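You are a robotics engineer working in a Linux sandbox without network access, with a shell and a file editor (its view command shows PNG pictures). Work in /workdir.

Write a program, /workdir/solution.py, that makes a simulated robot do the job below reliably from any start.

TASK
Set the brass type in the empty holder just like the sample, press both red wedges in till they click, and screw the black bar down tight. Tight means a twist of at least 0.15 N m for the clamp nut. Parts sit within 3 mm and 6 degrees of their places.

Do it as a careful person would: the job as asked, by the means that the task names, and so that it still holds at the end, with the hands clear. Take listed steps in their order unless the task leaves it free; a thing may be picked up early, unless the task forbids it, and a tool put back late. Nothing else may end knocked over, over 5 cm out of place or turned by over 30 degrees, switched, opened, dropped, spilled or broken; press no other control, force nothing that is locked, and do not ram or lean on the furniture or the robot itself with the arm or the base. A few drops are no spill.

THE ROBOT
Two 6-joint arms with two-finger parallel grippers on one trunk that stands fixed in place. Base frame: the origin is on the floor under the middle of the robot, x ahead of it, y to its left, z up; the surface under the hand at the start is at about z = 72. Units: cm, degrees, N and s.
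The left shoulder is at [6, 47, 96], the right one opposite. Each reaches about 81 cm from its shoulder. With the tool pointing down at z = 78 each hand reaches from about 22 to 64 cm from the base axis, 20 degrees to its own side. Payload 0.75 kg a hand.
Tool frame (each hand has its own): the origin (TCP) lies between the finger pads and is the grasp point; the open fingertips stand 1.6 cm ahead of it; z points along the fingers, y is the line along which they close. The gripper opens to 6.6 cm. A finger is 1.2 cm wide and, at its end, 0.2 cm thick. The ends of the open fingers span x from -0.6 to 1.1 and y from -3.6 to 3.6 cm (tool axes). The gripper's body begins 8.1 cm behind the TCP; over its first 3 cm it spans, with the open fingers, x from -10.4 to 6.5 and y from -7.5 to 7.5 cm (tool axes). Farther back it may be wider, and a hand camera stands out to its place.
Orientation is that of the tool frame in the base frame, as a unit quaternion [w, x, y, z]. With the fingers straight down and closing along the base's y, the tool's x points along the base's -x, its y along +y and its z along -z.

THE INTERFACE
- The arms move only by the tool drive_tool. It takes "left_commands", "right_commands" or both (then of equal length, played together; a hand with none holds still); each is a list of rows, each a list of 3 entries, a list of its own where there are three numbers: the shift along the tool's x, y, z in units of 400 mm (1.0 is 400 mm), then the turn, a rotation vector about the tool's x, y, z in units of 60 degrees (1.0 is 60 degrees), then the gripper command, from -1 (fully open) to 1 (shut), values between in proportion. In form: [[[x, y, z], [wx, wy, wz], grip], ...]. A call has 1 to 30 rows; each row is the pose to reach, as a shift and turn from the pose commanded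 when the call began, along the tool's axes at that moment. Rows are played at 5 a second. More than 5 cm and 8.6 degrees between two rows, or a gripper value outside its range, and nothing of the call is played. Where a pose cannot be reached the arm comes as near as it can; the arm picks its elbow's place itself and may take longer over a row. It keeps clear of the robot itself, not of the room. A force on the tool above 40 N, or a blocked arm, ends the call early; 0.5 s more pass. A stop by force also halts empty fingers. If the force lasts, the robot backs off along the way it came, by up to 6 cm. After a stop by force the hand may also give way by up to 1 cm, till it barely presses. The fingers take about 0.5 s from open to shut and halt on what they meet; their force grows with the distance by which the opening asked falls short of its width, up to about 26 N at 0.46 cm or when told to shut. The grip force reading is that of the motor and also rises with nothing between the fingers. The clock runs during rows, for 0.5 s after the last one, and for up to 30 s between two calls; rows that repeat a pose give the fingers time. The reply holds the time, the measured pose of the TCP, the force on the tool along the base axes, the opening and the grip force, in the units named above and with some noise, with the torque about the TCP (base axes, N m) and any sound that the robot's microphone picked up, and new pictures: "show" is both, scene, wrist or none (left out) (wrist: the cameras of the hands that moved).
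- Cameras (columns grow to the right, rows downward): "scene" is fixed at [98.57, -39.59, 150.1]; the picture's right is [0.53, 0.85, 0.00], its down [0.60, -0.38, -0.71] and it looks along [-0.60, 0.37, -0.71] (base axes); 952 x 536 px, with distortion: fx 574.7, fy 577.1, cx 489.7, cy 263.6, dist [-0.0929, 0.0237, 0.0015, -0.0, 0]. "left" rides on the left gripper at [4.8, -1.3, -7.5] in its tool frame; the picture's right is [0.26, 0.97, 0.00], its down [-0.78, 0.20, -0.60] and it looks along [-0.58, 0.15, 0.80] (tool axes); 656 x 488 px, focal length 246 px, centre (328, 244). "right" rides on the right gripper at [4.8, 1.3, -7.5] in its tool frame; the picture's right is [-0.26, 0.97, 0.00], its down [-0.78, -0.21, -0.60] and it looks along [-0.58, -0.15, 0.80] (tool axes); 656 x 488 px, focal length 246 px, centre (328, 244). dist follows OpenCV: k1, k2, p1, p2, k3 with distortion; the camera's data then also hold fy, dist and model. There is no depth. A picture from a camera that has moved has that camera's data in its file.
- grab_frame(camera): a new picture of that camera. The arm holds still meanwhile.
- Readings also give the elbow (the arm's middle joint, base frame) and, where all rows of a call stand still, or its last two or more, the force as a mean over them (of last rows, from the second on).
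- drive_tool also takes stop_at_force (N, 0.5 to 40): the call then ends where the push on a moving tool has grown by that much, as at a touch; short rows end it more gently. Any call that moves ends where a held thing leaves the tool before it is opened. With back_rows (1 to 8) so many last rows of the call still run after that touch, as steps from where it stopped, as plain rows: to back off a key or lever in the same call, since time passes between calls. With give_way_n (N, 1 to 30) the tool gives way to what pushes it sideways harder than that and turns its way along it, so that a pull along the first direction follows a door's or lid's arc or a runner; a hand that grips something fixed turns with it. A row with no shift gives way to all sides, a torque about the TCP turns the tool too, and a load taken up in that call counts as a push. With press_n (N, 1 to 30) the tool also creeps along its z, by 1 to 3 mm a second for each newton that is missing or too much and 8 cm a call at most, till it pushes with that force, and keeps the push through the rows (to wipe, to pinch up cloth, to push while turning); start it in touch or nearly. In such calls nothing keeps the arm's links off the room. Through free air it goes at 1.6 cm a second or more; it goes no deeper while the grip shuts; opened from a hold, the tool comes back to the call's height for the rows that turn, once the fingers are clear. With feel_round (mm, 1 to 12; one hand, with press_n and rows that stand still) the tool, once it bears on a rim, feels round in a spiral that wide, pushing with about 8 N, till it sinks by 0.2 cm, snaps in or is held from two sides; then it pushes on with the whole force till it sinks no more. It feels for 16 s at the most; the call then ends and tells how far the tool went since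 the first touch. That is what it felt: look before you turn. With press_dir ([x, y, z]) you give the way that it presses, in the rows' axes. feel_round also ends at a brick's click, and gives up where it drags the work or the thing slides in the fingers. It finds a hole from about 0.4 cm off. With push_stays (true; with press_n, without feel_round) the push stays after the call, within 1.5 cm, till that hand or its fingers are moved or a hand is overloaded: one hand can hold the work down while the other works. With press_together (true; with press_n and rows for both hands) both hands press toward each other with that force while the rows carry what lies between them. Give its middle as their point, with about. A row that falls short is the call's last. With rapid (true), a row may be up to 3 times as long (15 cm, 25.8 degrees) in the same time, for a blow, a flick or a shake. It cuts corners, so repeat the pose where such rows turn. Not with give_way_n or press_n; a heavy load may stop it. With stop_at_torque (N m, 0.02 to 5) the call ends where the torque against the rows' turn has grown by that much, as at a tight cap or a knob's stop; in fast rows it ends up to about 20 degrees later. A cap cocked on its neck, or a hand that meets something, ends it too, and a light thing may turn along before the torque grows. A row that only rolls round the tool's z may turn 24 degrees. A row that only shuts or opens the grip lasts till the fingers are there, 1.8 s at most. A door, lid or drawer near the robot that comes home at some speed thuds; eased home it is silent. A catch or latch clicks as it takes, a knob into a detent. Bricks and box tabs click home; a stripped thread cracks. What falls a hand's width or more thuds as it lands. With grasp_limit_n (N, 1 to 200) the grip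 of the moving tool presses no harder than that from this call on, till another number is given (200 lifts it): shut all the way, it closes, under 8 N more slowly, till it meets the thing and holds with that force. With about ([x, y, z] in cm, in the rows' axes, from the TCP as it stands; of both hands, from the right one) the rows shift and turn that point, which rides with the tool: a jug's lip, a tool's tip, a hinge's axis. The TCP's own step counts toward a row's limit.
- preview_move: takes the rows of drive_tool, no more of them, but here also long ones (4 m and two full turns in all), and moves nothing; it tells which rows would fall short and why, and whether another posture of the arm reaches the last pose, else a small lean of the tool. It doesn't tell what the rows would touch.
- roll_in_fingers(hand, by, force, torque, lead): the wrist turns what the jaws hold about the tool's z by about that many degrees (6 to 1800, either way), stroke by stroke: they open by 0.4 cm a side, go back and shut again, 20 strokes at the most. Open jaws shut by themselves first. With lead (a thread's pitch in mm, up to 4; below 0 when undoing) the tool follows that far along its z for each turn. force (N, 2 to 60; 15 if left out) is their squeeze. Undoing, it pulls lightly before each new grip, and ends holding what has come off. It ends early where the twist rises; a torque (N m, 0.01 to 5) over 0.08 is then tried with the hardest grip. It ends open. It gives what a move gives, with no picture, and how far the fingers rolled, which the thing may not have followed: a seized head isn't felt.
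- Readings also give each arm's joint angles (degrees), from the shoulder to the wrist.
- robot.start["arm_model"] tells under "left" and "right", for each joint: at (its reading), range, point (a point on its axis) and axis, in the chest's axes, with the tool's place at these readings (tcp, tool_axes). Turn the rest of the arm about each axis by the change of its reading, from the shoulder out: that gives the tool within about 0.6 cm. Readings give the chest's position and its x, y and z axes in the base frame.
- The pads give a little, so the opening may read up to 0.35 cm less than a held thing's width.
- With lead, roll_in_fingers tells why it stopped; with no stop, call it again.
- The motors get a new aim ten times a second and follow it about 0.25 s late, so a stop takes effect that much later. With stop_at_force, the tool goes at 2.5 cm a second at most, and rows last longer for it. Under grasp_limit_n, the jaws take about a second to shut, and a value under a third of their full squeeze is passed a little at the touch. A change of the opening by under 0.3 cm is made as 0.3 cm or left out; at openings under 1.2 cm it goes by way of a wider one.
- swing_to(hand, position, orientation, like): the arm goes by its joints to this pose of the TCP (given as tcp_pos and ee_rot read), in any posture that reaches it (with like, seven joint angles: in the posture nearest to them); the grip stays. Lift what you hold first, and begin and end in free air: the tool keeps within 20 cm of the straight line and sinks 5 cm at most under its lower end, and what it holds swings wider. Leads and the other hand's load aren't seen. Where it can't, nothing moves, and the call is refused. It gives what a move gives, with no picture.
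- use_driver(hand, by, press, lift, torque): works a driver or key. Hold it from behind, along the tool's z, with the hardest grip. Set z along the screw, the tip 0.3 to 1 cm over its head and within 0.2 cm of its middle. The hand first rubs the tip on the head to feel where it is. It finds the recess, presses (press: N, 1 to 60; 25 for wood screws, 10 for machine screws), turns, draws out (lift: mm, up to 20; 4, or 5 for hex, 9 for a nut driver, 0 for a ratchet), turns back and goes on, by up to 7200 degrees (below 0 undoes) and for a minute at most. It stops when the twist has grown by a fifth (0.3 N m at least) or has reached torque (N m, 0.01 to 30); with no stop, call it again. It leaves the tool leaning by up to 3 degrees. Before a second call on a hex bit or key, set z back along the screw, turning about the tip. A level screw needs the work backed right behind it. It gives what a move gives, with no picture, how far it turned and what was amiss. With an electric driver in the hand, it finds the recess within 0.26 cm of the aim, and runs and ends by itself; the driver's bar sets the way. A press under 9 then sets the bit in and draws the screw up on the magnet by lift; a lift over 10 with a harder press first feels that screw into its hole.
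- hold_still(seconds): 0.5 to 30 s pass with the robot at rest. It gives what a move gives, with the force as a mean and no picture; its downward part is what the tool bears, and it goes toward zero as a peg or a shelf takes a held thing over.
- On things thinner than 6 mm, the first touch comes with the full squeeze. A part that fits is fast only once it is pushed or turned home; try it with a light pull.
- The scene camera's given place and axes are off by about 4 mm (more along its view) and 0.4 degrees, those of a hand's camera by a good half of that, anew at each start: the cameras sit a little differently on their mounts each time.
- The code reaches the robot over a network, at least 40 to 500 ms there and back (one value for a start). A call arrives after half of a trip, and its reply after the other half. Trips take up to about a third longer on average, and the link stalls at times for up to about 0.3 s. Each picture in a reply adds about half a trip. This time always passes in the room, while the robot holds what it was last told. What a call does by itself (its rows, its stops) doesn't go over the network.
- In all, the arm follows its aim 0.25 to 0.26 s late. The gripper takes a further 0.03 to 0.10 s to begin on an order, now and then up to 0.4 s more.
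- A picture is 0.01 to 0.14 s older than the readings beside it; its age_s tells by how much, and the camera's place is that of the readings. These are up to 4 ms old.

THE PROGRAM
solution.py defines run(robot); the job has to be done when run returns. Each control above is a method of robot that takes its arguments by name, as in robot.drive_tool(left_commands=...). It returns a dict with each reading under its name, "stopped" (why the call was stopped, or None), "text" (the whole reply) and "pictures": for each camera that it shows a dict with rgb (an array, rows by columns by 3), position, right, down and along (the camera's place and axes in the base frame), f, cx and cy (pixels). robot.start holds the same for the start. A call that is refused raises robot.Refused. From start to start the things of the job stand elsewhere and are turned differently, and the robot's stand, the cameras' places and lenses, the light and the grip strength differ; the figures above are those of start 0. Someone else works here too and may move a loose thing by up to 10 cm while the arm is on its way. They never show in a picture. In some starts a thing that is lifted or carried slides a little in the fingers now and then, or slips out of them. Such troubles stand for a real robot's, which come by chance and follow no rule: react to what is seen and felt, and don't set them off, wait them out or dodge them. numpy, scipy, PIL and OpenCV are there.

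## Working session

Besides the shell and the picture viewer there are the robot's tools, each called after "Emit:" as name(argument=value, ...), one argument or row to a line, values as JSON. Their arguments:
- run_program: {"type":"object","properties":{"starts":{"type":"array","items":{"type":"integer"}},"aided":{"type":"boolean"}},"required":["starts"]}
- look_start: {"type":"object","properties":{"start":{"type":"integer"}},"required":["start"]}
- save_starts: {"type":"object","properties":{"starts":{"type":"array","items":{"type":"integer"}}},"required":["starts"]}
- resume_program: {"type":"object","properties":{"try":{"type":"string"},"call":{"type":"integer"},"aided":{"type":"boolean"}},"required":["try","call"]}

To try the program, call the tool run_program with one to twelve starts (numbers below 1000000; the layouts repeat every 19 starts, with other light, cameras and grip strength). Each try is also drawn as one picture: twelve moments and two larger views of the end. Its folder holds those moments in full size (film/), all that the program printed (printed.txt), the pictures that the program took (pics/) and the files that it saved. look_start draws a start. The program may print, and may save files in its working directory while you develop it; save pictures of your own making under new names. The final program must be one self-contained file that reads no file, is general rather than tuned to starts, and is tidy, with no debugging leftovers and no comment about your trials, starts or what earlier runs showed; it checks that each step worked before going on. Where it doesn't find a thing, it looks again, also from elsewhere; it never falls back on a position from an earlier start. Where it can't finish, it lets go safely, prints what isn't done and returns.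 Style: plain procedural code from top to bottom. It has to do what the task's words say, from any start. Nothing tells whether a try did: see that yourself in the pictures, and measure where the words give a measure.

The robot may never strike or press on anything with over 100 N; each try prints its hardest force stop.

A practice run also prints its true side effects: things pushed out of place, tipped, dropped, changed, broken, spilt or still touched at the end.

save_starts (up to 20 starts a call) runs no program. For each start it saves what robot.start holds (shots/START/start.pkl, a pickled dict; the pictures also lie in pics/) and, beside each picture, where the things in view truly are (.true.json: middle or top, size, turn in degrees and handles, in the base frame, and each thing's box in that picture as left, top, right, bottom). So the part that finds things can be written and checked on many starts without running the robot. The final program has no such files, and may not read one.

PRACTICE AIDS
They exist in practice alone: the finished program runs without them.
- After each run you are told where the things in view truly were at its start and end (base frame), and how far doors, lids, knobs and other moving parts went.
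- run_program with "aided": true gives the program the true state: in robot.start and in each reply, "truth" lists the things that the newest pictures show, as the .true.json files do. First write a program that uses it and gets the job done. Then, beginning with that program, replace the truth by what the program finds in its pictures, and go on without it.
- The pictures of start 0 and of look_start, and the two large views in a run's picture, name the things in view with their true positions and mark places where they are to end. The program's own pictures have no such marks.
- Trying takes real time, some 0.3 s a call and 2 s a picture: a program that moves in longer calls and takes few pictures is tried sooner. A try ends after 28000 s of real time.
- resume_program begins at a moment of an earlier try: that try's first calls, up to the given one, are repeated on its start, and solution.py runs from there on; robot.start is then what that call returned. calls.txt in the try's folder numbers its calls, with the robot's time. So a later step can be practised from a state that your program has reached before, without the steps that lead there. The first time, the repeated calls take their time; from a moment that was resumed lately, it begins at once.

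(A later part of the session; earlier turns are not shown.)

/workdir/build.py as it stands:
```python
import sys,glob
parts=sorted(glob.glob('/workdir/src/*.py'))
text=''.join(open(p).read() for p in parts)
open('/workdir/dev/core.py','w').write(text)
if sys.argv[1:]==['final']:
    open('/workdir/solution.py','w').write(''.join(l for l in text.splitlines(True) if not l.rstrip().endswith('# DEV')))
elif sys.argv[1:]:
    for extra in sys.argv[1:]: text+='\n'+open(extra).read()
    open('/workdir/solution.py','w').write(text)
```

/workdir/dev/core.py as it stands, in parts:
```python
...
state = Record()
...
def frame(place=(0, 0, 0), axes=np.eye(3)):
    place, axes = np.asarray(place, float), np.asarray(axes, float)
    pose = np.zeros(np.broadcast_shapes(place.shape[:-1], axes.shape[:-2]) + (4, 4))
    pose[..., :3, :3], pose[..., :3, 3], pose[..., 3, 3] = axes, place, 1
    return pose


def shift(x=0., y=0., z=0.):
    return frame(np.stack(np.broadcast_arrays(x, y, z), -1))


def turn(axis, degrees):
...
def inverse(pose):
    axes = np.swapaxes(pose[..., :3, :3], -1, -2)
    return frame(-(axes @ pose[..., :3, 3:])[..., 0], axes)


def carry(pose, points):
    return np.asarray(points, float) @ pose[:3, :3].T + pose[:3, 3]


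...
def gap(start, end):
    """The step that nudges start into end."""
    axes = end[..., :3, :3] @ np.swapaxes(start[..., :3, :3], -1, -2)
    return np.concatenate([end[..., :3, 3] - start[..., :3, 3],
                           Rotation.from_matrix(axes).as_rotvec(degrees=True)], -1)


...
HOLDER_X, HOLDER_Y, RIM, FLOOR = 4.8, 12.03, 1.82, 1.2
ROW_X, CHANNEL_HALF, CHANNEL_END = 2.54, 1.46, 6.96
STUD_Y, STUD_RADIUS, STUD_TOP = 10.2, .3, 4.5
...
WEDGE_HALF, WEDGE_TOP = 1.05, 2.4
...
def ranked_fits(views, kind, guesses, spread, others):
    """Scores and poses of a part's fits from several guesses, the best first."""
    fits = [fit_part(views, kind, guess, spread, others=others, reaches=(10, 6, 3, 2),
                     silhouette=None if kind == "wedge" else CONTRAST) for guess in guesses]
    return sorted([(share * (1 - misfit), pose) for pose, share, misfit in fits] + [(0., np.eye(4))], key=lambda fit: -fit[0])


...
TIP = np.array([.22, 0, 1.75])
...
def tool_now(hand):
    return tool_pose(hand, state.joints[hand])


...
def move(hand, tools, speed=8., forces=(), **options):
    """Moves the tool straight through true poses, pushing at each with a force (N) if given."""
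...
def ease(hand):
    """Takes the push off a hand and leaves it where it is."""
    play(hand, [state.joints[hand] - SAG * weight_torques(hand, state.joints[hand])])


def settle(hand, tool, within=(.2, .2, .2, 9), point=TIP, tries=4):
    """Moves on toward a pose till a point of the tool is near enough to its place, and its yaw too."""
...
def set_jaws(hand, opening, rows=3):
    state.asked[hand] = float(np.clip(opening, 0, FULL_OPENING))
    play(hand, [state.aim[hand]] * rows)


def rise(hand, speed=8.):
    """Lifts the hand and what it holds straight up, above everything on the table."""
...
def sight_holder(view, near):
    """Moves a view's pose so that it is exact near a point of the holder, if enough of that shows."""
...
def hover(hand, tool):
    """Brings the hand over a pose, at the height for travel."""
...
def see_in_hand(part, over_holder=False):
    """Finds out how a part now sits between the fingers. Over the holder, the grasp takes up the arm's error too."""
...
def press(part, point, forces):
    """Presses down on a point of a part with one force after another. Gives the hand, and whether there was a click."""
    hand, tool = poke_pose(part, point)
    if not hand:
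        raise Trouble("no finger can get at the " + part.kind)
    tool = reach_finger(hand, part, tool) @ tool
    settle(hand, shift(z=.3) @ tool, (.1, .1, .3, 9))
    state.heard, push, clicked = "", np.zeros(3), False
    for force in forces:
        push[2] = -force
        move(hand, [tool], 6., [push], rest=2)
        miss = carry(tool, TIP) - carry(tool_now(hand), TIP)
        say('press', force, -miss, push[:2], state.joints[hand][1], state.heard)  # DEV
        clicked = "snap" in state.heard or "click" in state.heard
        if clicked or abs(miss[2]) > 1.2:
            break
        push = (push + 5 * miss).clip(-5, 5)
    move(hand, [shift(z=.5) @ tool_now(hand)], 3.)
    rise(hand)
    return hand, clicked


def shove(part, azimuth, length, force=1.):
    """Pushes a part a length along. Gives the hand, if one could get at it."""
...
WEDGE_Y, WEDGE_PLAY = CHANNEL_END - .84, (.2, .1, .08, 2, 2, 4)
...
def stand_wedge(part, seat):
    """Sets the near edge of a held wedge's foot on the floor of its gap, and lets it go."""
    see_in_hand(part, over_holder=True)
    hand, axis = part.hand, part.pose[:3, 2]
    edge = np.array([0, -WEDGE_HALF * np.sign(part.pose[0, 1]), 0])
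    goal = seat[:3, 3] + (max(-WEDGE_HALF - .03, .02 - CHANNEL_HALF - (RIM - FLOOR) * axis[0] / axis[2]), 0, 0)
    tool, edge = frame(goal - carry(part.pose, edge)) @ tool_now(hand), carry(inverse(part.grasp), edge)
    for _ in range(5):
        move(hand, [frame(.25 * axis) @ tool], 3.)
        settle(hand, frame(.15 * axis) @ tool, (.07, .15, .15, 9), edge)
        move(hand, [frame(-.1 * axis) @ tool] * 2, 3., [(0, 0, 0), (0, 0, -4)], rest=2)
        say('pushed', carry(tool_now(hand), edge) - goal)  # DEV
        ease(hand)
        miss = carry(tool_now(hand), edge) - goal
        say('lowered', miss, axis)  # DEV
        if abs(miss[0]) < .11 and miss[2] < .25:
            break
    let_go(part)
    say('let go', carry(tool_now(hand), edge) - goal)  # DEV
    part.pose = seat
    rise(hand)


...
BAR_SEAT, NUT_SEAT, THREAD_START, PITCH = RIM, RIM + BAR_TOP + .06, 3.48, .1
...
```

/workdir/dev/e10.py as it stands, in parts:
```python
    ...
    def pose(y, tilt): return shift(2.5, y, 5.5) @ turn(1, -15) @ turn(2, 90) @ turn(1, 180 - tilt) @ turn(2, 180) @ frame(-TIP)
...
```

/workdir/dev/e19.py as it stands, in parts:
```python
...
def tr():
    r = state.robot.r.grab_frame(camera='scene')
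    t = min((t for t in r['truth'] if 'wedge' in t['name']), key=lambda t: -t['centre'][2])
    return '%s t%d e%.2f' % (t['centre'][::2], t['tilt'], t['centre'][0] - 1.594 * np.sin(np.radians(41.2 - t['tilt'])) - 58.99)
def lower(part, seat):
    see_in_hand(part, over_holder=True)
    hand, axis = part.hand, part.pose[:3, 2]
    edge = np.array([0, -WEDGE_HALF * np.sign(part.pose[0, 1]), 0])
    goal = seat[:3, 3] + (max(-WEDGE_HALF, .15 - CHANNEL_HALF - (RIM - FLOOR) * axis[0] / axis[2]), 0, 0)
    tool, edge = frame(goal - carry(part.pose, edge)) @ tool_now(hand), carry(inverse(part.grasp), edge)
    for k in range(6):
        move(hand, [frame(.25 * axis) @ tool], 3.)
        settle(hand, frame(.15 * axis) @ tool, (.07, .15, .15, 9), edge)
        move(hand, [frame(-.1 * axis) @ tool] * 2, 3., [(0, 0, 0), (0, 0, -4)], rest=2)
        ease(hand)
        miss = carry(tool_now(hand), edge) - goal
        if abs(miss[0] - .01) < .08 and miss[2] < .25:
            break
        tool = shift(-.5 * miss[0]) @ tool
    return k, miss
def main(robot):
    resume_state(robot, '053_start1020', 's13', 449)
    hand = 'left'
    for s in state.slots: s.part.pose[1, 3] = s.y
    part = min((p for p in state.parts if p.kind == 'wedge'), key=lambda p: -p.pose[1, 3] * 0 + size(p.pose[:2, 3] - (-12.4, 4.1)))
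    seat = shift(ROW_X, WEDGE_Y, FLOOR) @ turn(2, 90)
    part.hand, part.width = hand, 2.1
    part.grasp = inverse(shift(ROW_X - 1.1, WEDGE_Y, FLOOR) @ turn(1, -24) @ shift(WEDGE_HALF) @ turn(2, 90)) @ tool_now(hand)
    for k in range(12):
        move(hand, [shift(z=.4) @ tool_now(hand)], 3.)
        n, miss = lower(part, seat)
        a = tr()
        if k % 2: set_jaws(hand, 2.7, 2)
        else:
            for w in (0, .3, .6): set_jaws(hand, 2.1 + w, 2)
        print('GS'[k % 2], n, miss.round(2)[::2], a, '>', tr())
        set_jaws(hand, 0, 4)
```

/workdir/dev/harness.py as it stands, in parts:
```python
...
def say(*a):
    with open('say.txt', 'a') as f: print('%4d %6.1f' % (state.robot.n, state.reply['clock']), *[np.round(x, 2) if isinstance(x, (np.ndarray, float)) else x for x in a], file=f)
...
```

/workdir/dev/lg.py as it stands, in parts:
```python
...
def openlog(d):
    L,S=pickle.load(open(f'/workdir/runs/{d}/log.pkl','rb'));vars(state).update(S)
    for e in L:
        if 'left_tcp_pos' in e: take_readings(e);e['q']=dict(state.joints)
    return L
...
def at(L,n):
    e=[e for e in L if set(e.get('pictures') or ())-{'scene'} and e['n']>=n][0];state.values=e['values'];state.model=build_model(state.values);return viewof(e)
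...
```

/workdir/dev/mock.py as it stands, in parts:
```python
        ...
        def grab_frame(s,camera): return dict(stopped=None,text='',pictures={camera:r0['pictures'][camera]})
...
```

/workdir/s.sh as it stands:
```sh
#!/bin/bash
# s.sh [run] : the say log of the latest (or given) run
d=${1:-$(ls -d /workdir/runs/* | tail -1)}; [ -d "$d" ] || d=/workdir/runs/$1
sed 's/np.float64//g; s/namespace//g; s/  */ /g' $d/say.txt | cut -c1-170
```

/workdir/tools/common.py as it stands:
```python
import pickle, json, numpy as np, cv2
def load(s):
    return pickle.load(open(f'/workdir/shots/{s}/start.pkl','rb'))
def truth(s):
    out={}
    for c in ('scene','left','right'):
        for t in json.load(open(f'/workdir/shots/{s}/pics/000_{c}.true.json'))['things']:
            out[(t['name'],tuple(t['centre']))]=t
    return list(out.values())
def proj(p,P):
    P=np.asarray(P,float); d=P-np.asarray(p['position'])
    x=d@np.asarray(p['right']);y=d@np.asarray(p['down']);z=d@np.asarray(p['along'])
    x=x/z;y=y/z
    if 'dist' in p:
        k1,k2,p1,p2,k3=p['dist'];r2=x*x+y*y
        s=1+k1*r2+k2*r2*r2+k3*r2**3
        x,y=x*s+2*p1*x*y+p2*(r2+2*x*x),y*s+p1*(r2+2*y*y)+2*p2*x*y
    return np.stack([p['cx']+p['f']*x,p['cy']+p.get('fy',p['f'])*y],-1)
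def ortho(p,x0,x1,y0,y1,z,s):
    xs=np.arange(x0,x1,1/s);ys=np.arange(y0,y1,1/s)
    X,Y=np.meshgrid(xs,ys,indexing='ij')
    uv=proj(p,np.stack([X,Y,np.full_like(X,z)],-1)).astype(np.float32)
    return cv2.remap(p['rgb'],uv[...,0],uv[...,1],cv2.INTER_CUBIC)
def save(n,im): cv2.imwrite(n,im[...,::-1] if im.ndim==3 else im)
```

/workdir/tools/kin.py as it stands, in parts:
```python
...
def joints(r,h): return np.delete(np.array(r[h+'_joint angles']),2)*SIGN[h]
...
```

```bash
cd /workdir && python - <<'E'
s=open('dev/e19.py').read()
s=s.replace("max(-WEDGE_HALF, .15 - CHANNEL_HALF","max(-WEDGE_HALF - .03, .02 - CHANNEL_HALF")
s=s.replace("if abs(miss[0] - .01) < .08 and miss[2] < .25:","if abs(miss[0]) < .11 and miss[2] < .25:").replace("        tool = shift(-.5 * miss[0]) @ tool\n","")
s=s.replace("    for k in range(12):\n","""    move(hand, [shift(z=.5) @ tool_now(hand)], 3.)
    c = frame(carry(tool_now(hand), TIP))
    move(hand, [c @ shift(-.1) @ turn(1, -6.5) @ inverse(c) @ tool_now(hand)], 3.)
    print(state.joints[hand])
    for k in range(12):
""")
open('dev/e19.py','w').write(s)
E
python build.py dev/harness.py dev/e19.py; grep -h -B3 "way .*\[2\.[0-9]* 6\.12" runs/04[5-9]*/say.txt runs/05[0-3]*/say.txt | grep -v holder | head -0; for r in runs/045* runs/05[0-3]*; do [ -f $r/say.txt ] && grep -h "plan wedge\|lowered" $r/say.txt | awk -v r=$(basename $r) '/plan/{p=$0} /lowered/{ if (p!="" && $0 ~ /\[-0\.[3-5][0-9]* +-?0\.[0-9]* +0\.[89][0-9]*\]/) {sub(/.*tilt/,"",p); print r,p,$0}; p=""}' | tr -s ' ' | cut -c1-150; done
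```

```text
050_start1001 52.5 w 2.1 False 422 910.4 lowered [-0.06 0.07 0. ] [-0.41 -0. 0.91]
050_start1006 30.0 w 2.1 False 420 894.5 lowered [-0.07 0.02 -0.02] [-0.41 -0. 0.91]
050_start1010 45.0 w 2.1 False 357 785.5 lowered [ 0.01 -0.17 0.11] [-0.5 -0. 0.87]
050_start1016 52.5 w 2.1 False 367 832.8 lowered [-0.06 0.03 -0.07] [-0.41 -0. 0.91]
052_start1016 37.5 w 2.1 False 51 940.9 lowered [-0.11 -0.21 0.13] [-0.41 -0. 0.91]
052_start1016 37.5 w 2.1 False 206 1258.8 lowered [-0.09 -0.17 0.12] [-0.4 -0. 0.92]
053_start1020 52.5 w 2.1 False 449 1046.6 lowered [-0.06 -0.04 -0.06] [-0.41 -0. 0.91]
053_start1025 45.01 w 2.1 False 347 835.3 lowered [-0.12 -0.14 0.22] [-0.41 -0.01 0.91]
```

Emit:
resume_program(
  try="053_start1020",
  call=449,
  aided=true,
)

```text
start 1020: the program ran to its end; ended at 1082 s after 26 calls; force stops 0; side effects: none; picture: runs/060_start1020/film.png
truly, at the start (base frame, cm): letter k type middle [59.2, 35.2, 73.6], turned -138.0 degrees; letter e type middle [53.5, 10.2, 73.6], turned 115.0 degrees; letter e type middle [55.9, 19.2, 73.6], turned 72.0 degrees; letter p type middle [47.1, 6.5, 73.6], turned 31.0 degrees; letter s type middle [53.9, 27.1, 73.6], turned 127.0 degrees; flower type middle [47.3, 13.0, 73.6], turned 105.0 degrees; letter w type middle [49.1, 20.7, 73.6], turned 74.0 degrees; letter a type middle [59.6, 8.5, 73.6], turned 174.0 degrees; letter r type middle [44.6, 25.8, 73.6], turned -83.0 degrees; letter m type middle [63.6, 20.4, 73.6], turned 38.0 degrees; flower type middle [44.3, -8.1, 73.6], turned 169.0 degrees; clamp bar middle [51.6, -38.4, 73.2], turned -76.0 degrees; red wedge middle [45.1, -0.9, 72.8], turned 162.0 degrees; clamp nut middle [48.1, -17.3, 72.7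], turned 101.0 degrees; red wedge middle [51.0, 1.8, 72.8], turned 72.0 degrees; clamp nut middle [51.3, -23.8, 72.7], turned -134.0 degrees
truly, at the end (base frame, cm): letter k type middle [60.0, -11.9, 74.8], turned -90.0 degrees; letter e type middle [60.1, -10.0, 74.9], turned -90.0 degrees; letter e type middle [60.0, -8.2, 74.8], turned -90.0 degrees; letter p type middle [60.0, -6.3, 74.8], turned -90.0 degrees; letter s type middle [60.0, -4.4, 74.8], turned -90.0 degrees; flower type middle [54.9, -2.1, 74.9], turned 90.0 degrees; letter w type middle [55.0, -11.6, 74.9], turned -90.0 degrees; letter a type middle [55.0, -9.1, 74.9], turned -90.0 degrees; letter r type middle [55.0, -6.9, 74.8], turned -90.0 degrees; letter m type middle [54.9, -4.5, 74.8], turned -90.0 degrees; flower type middle [60.1, -2.1, 74.9], turned 90.0 degrees; clamp bar middle [51.6, -38.4, 73.2], turned -76.0 degrees; red wedge middle [60.1, 0.1, 74.5], turned 90.0 degrees; clamp nut middle [48.1, -17.3, 72.7], turned 101.0 degrees; red wedge middle [51.0, 1.8, 72.8], turned 72.0 degrees; clamp nut middle [51.3, -23.8, 72.7], turned -134.0 degrees
[-36.62463035  62.46485919  56.97544032 -45.60635247  21.12729811 -73.9209378 ]
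G 0 [0.   0.01] [59.2, 74.9] t31 e-0.07 > [59.6, 74.7] t24 e0.14
S 0 [-0.04  0.1 ] [59.0, 75.2] t31 e-0.27 > [60.0, 74.5] t0 e-0.04
Traceback (most recent call last):
  File "solution.py", line 2284, in run
    try: main(Spy(robot))
         ~~~~^^^^^^^^^^^^
  File "solution.py", line 2351, in main
    n, miss = lower(part, seat)
              ~~~~~^^^^^^^^^^^^
  File "solution.py", line 2323, in lower
    see_in_hand(part, over_holder=True)
    ~~~~~~~~~~~^^^^^^^^^^^^^^^^^^^^^^^^
  File "solution.py", line 1514, in see_in_hand
    raise Trouble("the " + part.kind + " is not in the hand as it should be")
<run_path>.Trouble: the wedge is not in the hand as it should be
```

```bash
cd /workdir && python - <<'E'
s=open('dev/e19.py').read()
a=s.index("def lower"); b=s.index("def main")
s=s[:a]+'''def lower(part, seat, h):
    see_in_hand(part, over_holder=True)
    hand, axis = part.hand, part.pose[:3, 2]
    edge = np.array([0, -WEDGE_HALF * np.sign(part.pose[0, 1]), 0])
    goal = seat[:3, 3] + (.03 - CHANNEL_HALF - (RIM - FLOOR - h) * axis[0] / axis[2], -.05, h)
    tool, edge = frame(goal - carry(part.pose, edge)) @ tool_now(hand), carry(inverse(part.grasp), edge)
    move(hand, [tool], 3.)
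    settle(hand, tool, (.07, .12, .1, 9), edge, 8)
    return carry(tool_now(hand), edge) - goal
'''+s[b:]
a=s.index("    move(hand, [shift(z=.5) @ tool_now(hand)], 3.)")
s=s[:a]+'''    home = tool_now(hand)
    for k in range(14):
        move(hand, [shift(z=.6) @ tool_now(hand)], 3.)
        miss = lower(part, seat, .3)
        a = tr()
        if k % 2: set_jaws(hand, 2.8, 2)
        else:
            for w in (0, .35, .7): set_jaws(hand, 2.1 + w, 2)
        print('GS'[k % 2], miss.round(2), a, '>', tr())
        move(hand, [shift(.2, 0, -.2) @ home] * 2, 3., [(0, 0, 0), (0, 0, -2)])
        set_jaws(hand, 0, 4)
        part.grasp = inverse(shift(ROW_X - 1.1, WEDGE_Y, FLOOR) @ turn(1, -24) @ shift(WEDGE_HALF) @ turn(2, 90)) @ home
'''
open('dev/e19.py','w').write(s)
E
python build.py dev/harness.py dev/e19.py
```

```text
(no output)
```

Emit:
resume_program(
  try="053_start1020",
  call=449,
  aided=true,
)

```text
start 1020: the program ran to its end; ended at 1092 s after 33 calls; force stops 0; side effects: none; picture: runs/061_start1020/film.png
truly, at the start (base frame, cm): letter k type middle [59.2, 35.2, 73.6], turned -138.0 degrees; letter e type middle [53.5, 10.2, 73.6], turned 115.0 degrees; letter e type middle [55.9, 19.2, 73.6], turned 72.0 degrees; letter p type middle [47.1, 6.5, 73.6], turned 31.0 degrees; letter s type middle [53.9, 27.1, 73.6], turned 127.0 degrees; flower type middle [47.3, 13.0, 73.6], turned 105.0 degrees; letter w type middle [49.1, 20.7, 73.6], turned 74.0 degrees; letter a type middle [59.6, 8.5, 73.6], turned 174.0 degrees; letter r type middle [44.6, 25.8, 73.6], turned -83.0 degrees; letter m type middle [63.6, 20.4, 73.6], turned 38.0 degrees; flower type middle [44.3, -8.1, 73.6], turned 169.0 degrees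; clamp bar middle [51.6, -38.4, 73.2], turned -76.0 degrees; red wedge middle [45.1, -0.9, 72.8], turned 162.0 degrees; clamp nut middle [48.1, -17.3, 72.7], turned 101.0 degrees; red wedge middle [51.0, 1.8, 72.8], turned 72.0 degrees; clamp nut middle [51.3, -23.8, 72.7], turned -134.0 degrees
truly, at the end (base frame, cm): letter k type middle [60.0, -11.9, 74.8], turned -90.0 degrees; letter e type middle [60.1, -10.0, 74.8], turned -90.0 degrees; letter e type middle [60.0, -8.2, 74.8], turned -90.0 degrees; letter p type middle [60.0, -6.3, 74.9], turned -90.0 degrees; letter s type middle [60.0, -4.4, 74.8], turned -90.0 degrees; flower type middle [54.9, -2.1, 74.9], turned 90.0 degrees; letter w type middle [55.0, -11.6, 74.9], turned -90.0 degrees; letter a type middle [55.0, -9.1, 74.9], turned -90.0 degrees; letter r type middle [55.0, -6.9, 74.8], turned -90.0 degrees; letter m type middle [54.9, -4.5, 74.8], turned -90.0 degrees; flower type middle [60.1, -2.1, 74.8], turned 90.0 degrees; clamp bar middle [51.6, -38.4, 73.2], turned -76.0 degrees; red wedge middle [60.3, 0.0, 74.4], turned 90.0 degrees; clamp nut middle [48.1, -17.3, 72.7], turned 101.0 degrees; red wedge middle [51.0, 1.8, 72.8], turned 72.0 degrees; clamp nut middle [51.3, -23.8, 72.7], turned -134.0 degrees
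G [ 0.03  0.07 -0.05] [59.2, 75.1] t24 e-0.26 > [59.8, 74.7] t22 e0.29
S [ 0.03  0.08 -0.07] [59.2, 75.0] t25 e-0.23 > [59.4, 74.8] t37 e0.29
G [ 0.02 -0.05 -0.07] [59.2, 75.1] t24 e-0.26 > [60.0, 74.5] t0 e-0.04
Traceback (most recent call last):
  File "solution.py", line 2284, in run
    try: main(Spy(robot))
         ~~~~^^^^^^^^^^^^
  File "solution.py", line 2342, in main
    miss = lower(part, seat, .3)
  File "solution.py", line 2323, in lower
    see_in_hand(part, over_holder=True)
    ~~~~~~~~~~~^^^^^^^^^^^^^^^^^^^^^^^^
  File "solution.py", line 1514, in see_in_hand
    raise Trouble("the " + part.kind + " is not in the hand as it should be")
<run_path>.Trouble: the wedge is not in the hand as it should be
```

```bash
cd /workdir && python - <<'E'
s=open('dev/e19.py').read()
a=s.index("def lower"); b=s.index("def main")
s=s[:a]+'''def lower(part, seat, y):
    see_in_hand(part, over_holder=True)
    hand, axis = part.hand, part.pose[:3, 2]
    edge = np.array([0, -WEDGE_HALF * np.sign(part.pose[0, 1]), 0])
    goal = seat[:3, 3] + (max(-WEDGE_HALF - .03, .02 - CHANNEL_HALF - (RIM - FLOOR) * axis[0] / axis[2]), y, 0)
    tool, edge = frame(goal - carry(part.pose, edge)) @ tool_now(hand), carry(inverse(part.grasp), edge)
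    for k in range(5):
        move(hand, [frame(.25 * axis) @ tool], 3.)
        settle(hand, frame(.15 * axis) @ tool, (.07, .15, .15, 9), edge)
        move(hand, [frame(-.1 * axis) @ tool] * 2, 3., [(0, 0, 0), (0, 10 * y, -4)], rest=2)
        ease(hand)
        miss = carry(tool_now(hand), edge) - goal
        if abs(miss[0]) < .11 and miss[2] < .25:
            break
    return miss + (0, y, 0), gap(seat, part.pose)[3:].round()
'''+s[b:]
s=s.replace("miss = lower(part, seat, .3)","miss, rot = lower(part, seat, -.2)")
s=s.replace("set_jaws(hand, 2.8, 2)","set_jaws(hand, 2.7, 2)").replace("(0, .35, .7)","(0, .3, .6)").replace("miss.round(2), a,","miss.round(2), rot, a,")
s=s.replace("        move(hand, [shift(.2, 0, -.2) @ home] * 2, 3., [(0, 0, 0), (0, 0, -2)])\n","        move(hand, [shift(.1, -.1, -.1) @ home], 3.)\n")
s=s.replace("'%s t%d e%.2f' % (t['centre'][::2], t['tilt'],","'%s y%d t%d e%.2f' % (t['centre'], t['yaw'], t['tilt'],")
open('dev/e19.py','w').write(s)
E
python build.py dev/harness.py dev/e19.py
```

```text
(no output)
```

Emit:
resume_program(
  try="053_start1020",
  call=449,
  aided=true,
)

```text
start 1020: the program ran to its end; ended at 1324 s after 202 calls; force stops 0; side effects: ty wedge0 is still touched; picture: runs/062_start1020/film.png
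truly, at the start (base frame, cm): letter k type middle [59.2, 35.2, 73.6], turned -138.0 degrees; letter e type middle [53.5, 10.2, 73.6], turned 115.0 degrees; letter e type middle [55.9, 19.2, 73.6], turned 72.0 degrees; letter p type middle [47.1, 6.5, 73.6], turned 31.0 degrees; letter s type middle [53.9, 27.1, 73.6], turned 127.0 degrees; flower type middle [47.3, 13.0, 73.6], turned 105.0 degrees; letter w type middle [49.1, 20.7, 73.6], turned 74.0 degrees; letter a type middle [59.6, 8.5, 73.6], turned 174.0 degrees; letter r type middle [44.6, 25.8, 73.6], turned -83.0 degrees; letter m type middle [63.6, 20.4, 73.6], turned 38.0 degrees; flower type middle [44.3, -8.1, 73.6], turned 169.0 degrees; clamp bar middle [51.6, -38.4, 73.2], turned -76.0 degrees; red wedge middle [45.1, -0.9, 72.8], turned 162.0 degrees; clamp nut middle [48.1, -17.3, 72.7], turned 101.0 degrees; red wedge middle [51.0, 1.8, 72.8], turned 72.0 degrees; clamp nut middle [51.3, -23.8, 72.7], turned -134.0 degrees
truly, at the end (base frame, cm): letter k type middle [60.0, -11.9, 74.8], turned -90.0 degrees; letter e type middle [60.1, -10.0, 74.8], turned -90.0 degrees; letter e type middle [60.0, -8.2, 74.9], turned -90.0 degrees; letter p type middle [60.0, -6.3, 74.9], turned -90.0 degrees; letter s type middle [60.0, -4.4, 74.8], turned -90.0 degrees; flower type middle [54.9, -2.1, 74.9], turned 90.0 degrees; letter w type middle [55.0, -11.6, 74.9], turned -90.0 degrees; letter a type middle [55.0, -9.1, 74.9], turned -90.0 degrees; letter r type middle [55.0, -6.9, 74.8], turned -90.0 degrees; letter m type middle [54.9, -4.5, 74.8], turned -90.0 degrees; flower type middle [60.1, -2.1, 74.9], turned 90.0 degrees; clamp bar middle [51.6, -38.4, 73.2], turned -76.0 degrees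; red wedge middle [59.4, 0.1, 74.7], turned 90.0 degrees; clamp nut middle [48.1, -17.3, 72.7], turned 101.0 degrees; red wedge middle [51.0, 1.8, 72.8], turned 72.0 degrees; clamp nut middle [51.3, -23.8, 72.7], turned -134.0 degrees
G [-0.02 -0.13 -0.09] [  0. -24.  -0.] [59.4, 0.0, 74.8] y90 t23 e-0.09 > [59.7, 0.1, 74.7] y90 t21 e0.16
S [-0.07 -0.15 -0.09] [  1. -24.  -0.] [59.4, -0.1, 74.7] y91 t25 e-0.03 > [59.7, 0.1, 74.7] y90 t23 e0.21
G [-0.04 -0.12 -0.1 ] [  0. -23.   0.] [59.3, -0.1, 74.8] y90 t24 e-0.16 > [59.8, 0.1, 74.7] y90 t20 e0.23
S [-0.02 -0.19 -0.17] [  0. -23.   0.] [59.4, -0.1, 74.7] y90 t24 e-0.06 > [59.9, 0.2, 74.6] y90 t12 e0.13
G [-0.03 -0.16 -0.12] [  0. -24.  -0.] [59.4, 0.0, 74.8] y90 t25 e-0.03 > [59.7, 0.1, 74.7] y90 t18 e0.08
S [-0.05 -0.16 -0.13] [  0. -23.   0.] [59.4, 0.0, 74.8] y90 t23 e-0.09 > [59.9, 0.1, 74.6] y89 t10 e0.08
G [-0.04 -0.16 -0.18] [  0. -24.  -0.] [59.4, -0.1, 74.7] y90 t26 e-0.01 > [59.7, 0.1, 74.7] y88 t20 e0.13
S [ 0.09 -0.18 -0.18] [  1. -24.   0.] [59.4, -0.1, 74.7] y90 t23 e-0.09 > [59.8, 0.1, 74.7] y92 t20 e0.23
G [-0.   -0.12 -0.12] [ -0. -24.  -0.] [59.4, 0.0, 74.7] y89 t24 e-0.06 > [59.7, 0.1, 74.7] y89 t20 e0.13
S [-0.04 -0.2  -0.17] [ -0. -23.  -0.] [59.4, -0.1, 74.7] y90 t25 e-0.03 > [59.5, -0.1, 74.7] y90 t18 e-0.12
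G [-0.03 -0.16 -0.1 ] [  0. -24.  -0.] [59.4, 0.0, 74.8] y90 t24 e-0.06 > [59.8, 0.1, 74.7] y91 t23 e0.31
S [ 0.   -0.07 -0.07] [  0. -24.  -0.] [59.4, 0.1, 74.7] y92 t23 e-0.09 > [59.8, 0.1, 74.7] y92 t26 e0.39
G [ 0.05 -0.4   0.3 ] [  0. -24.  -1.] [59.7, -0.1, 74.7] y90 t25 e0.27 > [60.0, 0.0, 74.6] y89 t13 e0.26
S [-0.03 -0.21 -0.19] [  0. -24.  -0.] [59.4, -0.1, 74.7] y90 t24 e-0.06 > [59.8, 0.1, 74.7] y91 t25 e0.37
```

```bash
cd /workdir && python - <<'E'
s=open('dev/e19.py').read()
a=s.index("    home = tool_now(hand)")
s=s[:a]+'''    home = shift(-12, 12, -1.2) @ tool_now(hand)
    rise(hand); hover(hand, home)
    def tr():
        r = state.robot.r.grab_frame(camera='scene')
        t = min((t for t in r['truth'] if 'wedge' in t['name']), key=lambda t: -t['centre'][1])
        return '%s y%d t%d e%.2f' % (t['centre'], t['yaw'], t['tilt'], t['centre'][0] - 1.594 * np.sin(np.radians(41.2 - t['tilt'])) - 47) + str(carry(tool_now(hand), TIP).round(2))
    for k in range(6):
        move(hand, [shift(z=.8) @ home], 3.)
        move(hand, [shift(z=-.1) @ home] * 2, 3., [(0, 0, 0), (0, 0, -4)], rest=2); ease(hand)
        a = tr()
        set_jaws(hand, 2.7 if k < 5 else 3.4, 2)
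        print(a, '>', tr())
        if k < 5: set_jaws(hand, 0, 4)
'''
open('dev/e20.py','w').write(s)
E
python build.py dev/harness.py dev/e20.py
```

```text
(no output)
```

Emit:
resume_program(
  try="053_start1020",
  call=449,
  aided=true,
)

```text
start 1020: the program ran to its end; ended at 1103 s after 43 calls; force stops 0; side effects: none; picture: runs/063_start1020/film.png
truly, at the start (base frame, cm): letter k type middle [59.2, 35.2, 73.6], turned -138.0 degrees; letter e type middle [53.5, 10.2, 73.6], turned 115.0 degrees; letter e type middle [55.9, 19.2, 73.6], turned 72.0 degrees; letter p type middle [47.1, 6.5, 73.6], turned 31.0 degrees; letter s type middle [53.9, 27.1, 73.6], turned 127.0 degrees; flower type middle [47.3, 13.0, 73.6], turned 105.0 degrees; letter w type middle [49.1, 20.7, 73.6], turned 74.0 degrees; letter a type middle [59.6, 8.5, 73.6], turned 174.0 degrees; letter r type middle [44.6, 25.8, 73.6], turned -83.0 degrees; letter m type middle [63.6, 20.4, 73.6], turned 38.0 degrees; flower type middle [44.3, -8.1, 73.6], turned 169.0 degrees; clamp bar middle [51.6, -38.4, 73.2], turned -76.0 degrees; red wedge middle [45.1, -0.9, 72.8], turned 162.0 degrees; clamp nut middle [48.1, -17.3, 72.7], turned 101.0 degrees; red wedge middle [51.0, 1.8, 72.8], turned 72.0 degrees; clamp nut middle [51.3, -23.8, 72.7], turned -134.0 degrees
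truly, at the end (base frame, cm): letter k type middle [60.0, -11.9, 74.8], turned -90.0 degrees; letter e type middle [60.1, -10.0, 74.9], turned -90.0 degrees; letter e type middle [60.0, -8.2, 74.8], turned -90.0 degrees; letter p type middle [60.0, -6.3, 74.8], turned -90.0 degrees; letter s type middle [60.0, -4.4, 74.8], turned -90.0 degrees; flower type middle [54.9, -2.1, 74.9], turned 90.0 degrees; letter w type middle [55.0, -11.6, 74.9], turned -90.0 degrees; letter a type middle [55.0, -9.1, 74.9], turned -90.0 degrees; letter r type middle [55.0, -6.9, 74.8], turned -90.0 degrees; letter m type middle [54.9, -4.5, 74.8], turned -90.0 degrees; flower type middle [60.1, -2.1, 74.8], turned 90.0 degrees; clamp bar middle [51.6, -38.4, 73.2], turned -76.0 degrees; red wedge middle [48.7, 11.0, 73.2], turned 107.0 degrees; clamp nut middle [48.1, -17.3, 72.7], turned 101.0 degrees; red wedge middle [51.0, 1.8, 72.8], turned 72.0 degrees; clamp nut middle [51.3, -23.8, 72.7], turned -134.0 degrees
[47.4, 12.0, 73.6] y90 t24 e-0.07[-10.16  18.36   1.65] > [47.2, 12.0, 73.2] y90 t0 e-0.85[-10.25  18.37   1.6 ]
[47.7, 11.8, 73.5] y89 t22 e0.18[-9.97 18.12  2.2 ] > [48.0, 11.8, 73.2] y93 t0 e-0.05[-9.96 18.13  2.22]
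[48.7, 11.0, 73.2] y107 t0 e0.65[-10.48  18.87   0.77] > [48.7, 11.0, 73.2] y107 t0 e0.65[-10.36  18.89   0.89]
[48.7, 11.0, 73.2] y107 t0 e0.65[-10.52  18.75   0.9 ] > [48.7, 11.0, 73.2] y107 t0 e0.65[-10.58  18.73   0.92]
[48.7, 11.0, 73.2] y107 t0 e0.65[-10.54  18.65   1.  ] > [48.7, 11.0, 73.2] y107 t0 e0.65[-10.52  18.74   0.92]
[48.7, 11.0, 73.2] y107 t0 e0.65[-10.59  18.75   0.72] > [48.7, 11.0, 73.2] y107 t0 e0.65[-10.11  18.81   1.06]
```

```bash
cd /workdir && cat > tools/t86.py <<'E'
import sys,glob,os; sys.path[:0]=['/workdir/dev']
from lg import *
core.say=lambda *a:None
for d in sorted(glob.glob('/workdir/runs/05[03]*')+glob.glob('/workdir/runs/03[69]*')):
    run=os.path.basename(d)
    lines=[l.split() for l in open(d+'/say.txt') if ' stroke ' in l][:4]
    if not lines: continue
    L=openlog(run); out=[]
    state.parts=[p for p in state.parts if p.kind!='nut']
    for w in lines:
        v=at(L,int(w[0])+1)
        y=STUD_Y*np.sign(carry(tool_now(v.hand),TIP)[1])
        sight_holder(v,(0,y,3.48))
        fits=ranked_fits([v],'nut',[shift(0,y,z) for z in (NUT_SEAT,THREAD_START)],(.04,.04,.1,.5,.5,0),())
        out.append(' '.join('%.2f@%.2f'%(s,p[2,3]) for s,p in fits[:2]))
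    print(run[4:],' | '.join(out))
E
python build.py && python tools/t86.py
```

```text
start10 0.71@3.43 0.70@3.17 | 0.42@3.42 0.36@3.13
start12 0.76@3.48 0.42@3.20 | 0.66@3.50 0.36@3.23
start17 0.68@3.48 0.39@3.20 | 0.69@3.49 0.42@3.28
start18 0.72@3.46 0.48@3.21 | 0.71@3.44 0.64@3.35
start8 0.59@3.49 0.34@3.11 | 0.81@3.54 0.47@3.22
start32 0.62@3.45 0.31@3.23 | 0.69@3.45 0.19@3.32
start35 0.78@3.43 0.48@3.28 | 0.74@3.47 0.58@3.37
start41 0.66@3.48 0.35@3.19 | 0.63@3.45 0.20@3.30
start52 0.60@3.46 0.23@3.31 | 0.74@3.47 0.67@3.39
start1001 0.74@3.45 0.44@3.25 | 0.57@3.46 0.18@3.19
start1004 0.79@3.46 0.64@3.32 | 0.84@3.37 0.84@3.46
start1006 0.67@3.48 0.34@3.19 | 0.60@3.45 0.19@3.20
start1010 0.68@3.48 0.39@3.19 | 0.73@3.45 0.15@3.22
start1014 0.75@3.46 0.45@3.15 | 0.53@3.49 0.26@3.16
start1021 0.59@3.47 0.26@3.30 | 0.75@3.47 0.69@3.38
start1023 0.82@3.45 0.70@3.32 | 0.68@2.87 0.06@3.50 | 0.67@2.88 0.10@3.53 | 0.61@3.01 0.61@2.92
start1024 0.61@3.46 0.37@3.17 | 0.65@3.47 0.41@3.27
start1025 0.68@3.46 0.35@3.25 | 0.58@3.45 0.19@3.30
```

```bash
cd /workdir && ls && wc -l src/* && cat build.py && cat tools/ed.py && cat t.sh g.sh
```

```text
build.py
dev
f.sh
g.sh
pics
runs
s.sh
shots
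solution.py
src
start0
t.sh
tools
v
    85 src/10_geometry.py
   171 src/20_arm.py
   161 src/30_camera.py
   194 src/40_calibrate.py
   382 src/50_parts.py
   317 src/60_moves.py
   468 src/70_grasp.py
   248 src/80_rows.py
   117 src/90_clamp.py
   107 src/95_job.py
  2250 total
import sys,glob
parts=sorted(glob.glob('/workdir/src/*.py'))
text=''.join(open(p).read() for p in parts)
open('/workdir/dev/core.py','w').write(text)
if sys.argv[1:]==['final']:
    open('/workdir/solution.py','w').write(''.join(l for l in text.splitlines(True) if not l.rstrip().endswith('# DEV')))
elif sys.argv[1:]:
    for extra in sys.argv[1:]: text+='\n'+open(extra).read()
    open('/workdir/solution.py','w').write(text)
def sub(path, old, new, count=1):
    path='/workdir/src/'+[f for f in __import__('os').listdir('/workdir/src') if f.startswith(str(path))][0]
    s=open(path).read(); assert old in s, (path, old[:60]); open(path,'w').write(s.replace(old,new,count))
def between(path, start, end, new):
    path='/workdir/src/'+[f for f in __import__('os').listdir('/workdir/src') if f.startswith(str(path))][0]
    s=open(path).read(); i=s.index(start); j=s.index(end,i) if end else len(s); open(path,'w').write(s[:i]+new+s[j:])
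#!/bin/bash
# t.sh runprefix : troubles per run
for d in runs/$1*; do echo "== $(basename $d) $(grep -c ' plan ' $d/say.txt) takes"; grep "TROUBLE\|not there\|worked loose\|stray\|REFUSED" $d/say.txt | sed 's/stopped in row [0-9]* //; s/; the commanded.*//; s/the held thing left the tool/SLIP/; s/TROUBLE//; s/  */ /g; s/stray \([a-zA-Z]*\).*/stray \1/' | awk '{$2="";printf "%s;",$0}' | cut -c1-${2:-700}; echo; done
#!/bin/bash
# g.sh run from to [filter-out]
./s.sh $1 | awk -v a=$2 -v b=$3 '$1>=a && $1<=b' | grep -v "holder\|cpu\|checkpoint\|missing\|${4:-zzz}" | sed 's/\[ /[/g; s/ \]/]/g; s/\b0\././g; s/^ //; s/np.int64//g' | cut -d' ' -f1,3- | cut -c1-135 | head -${5:-45}
```

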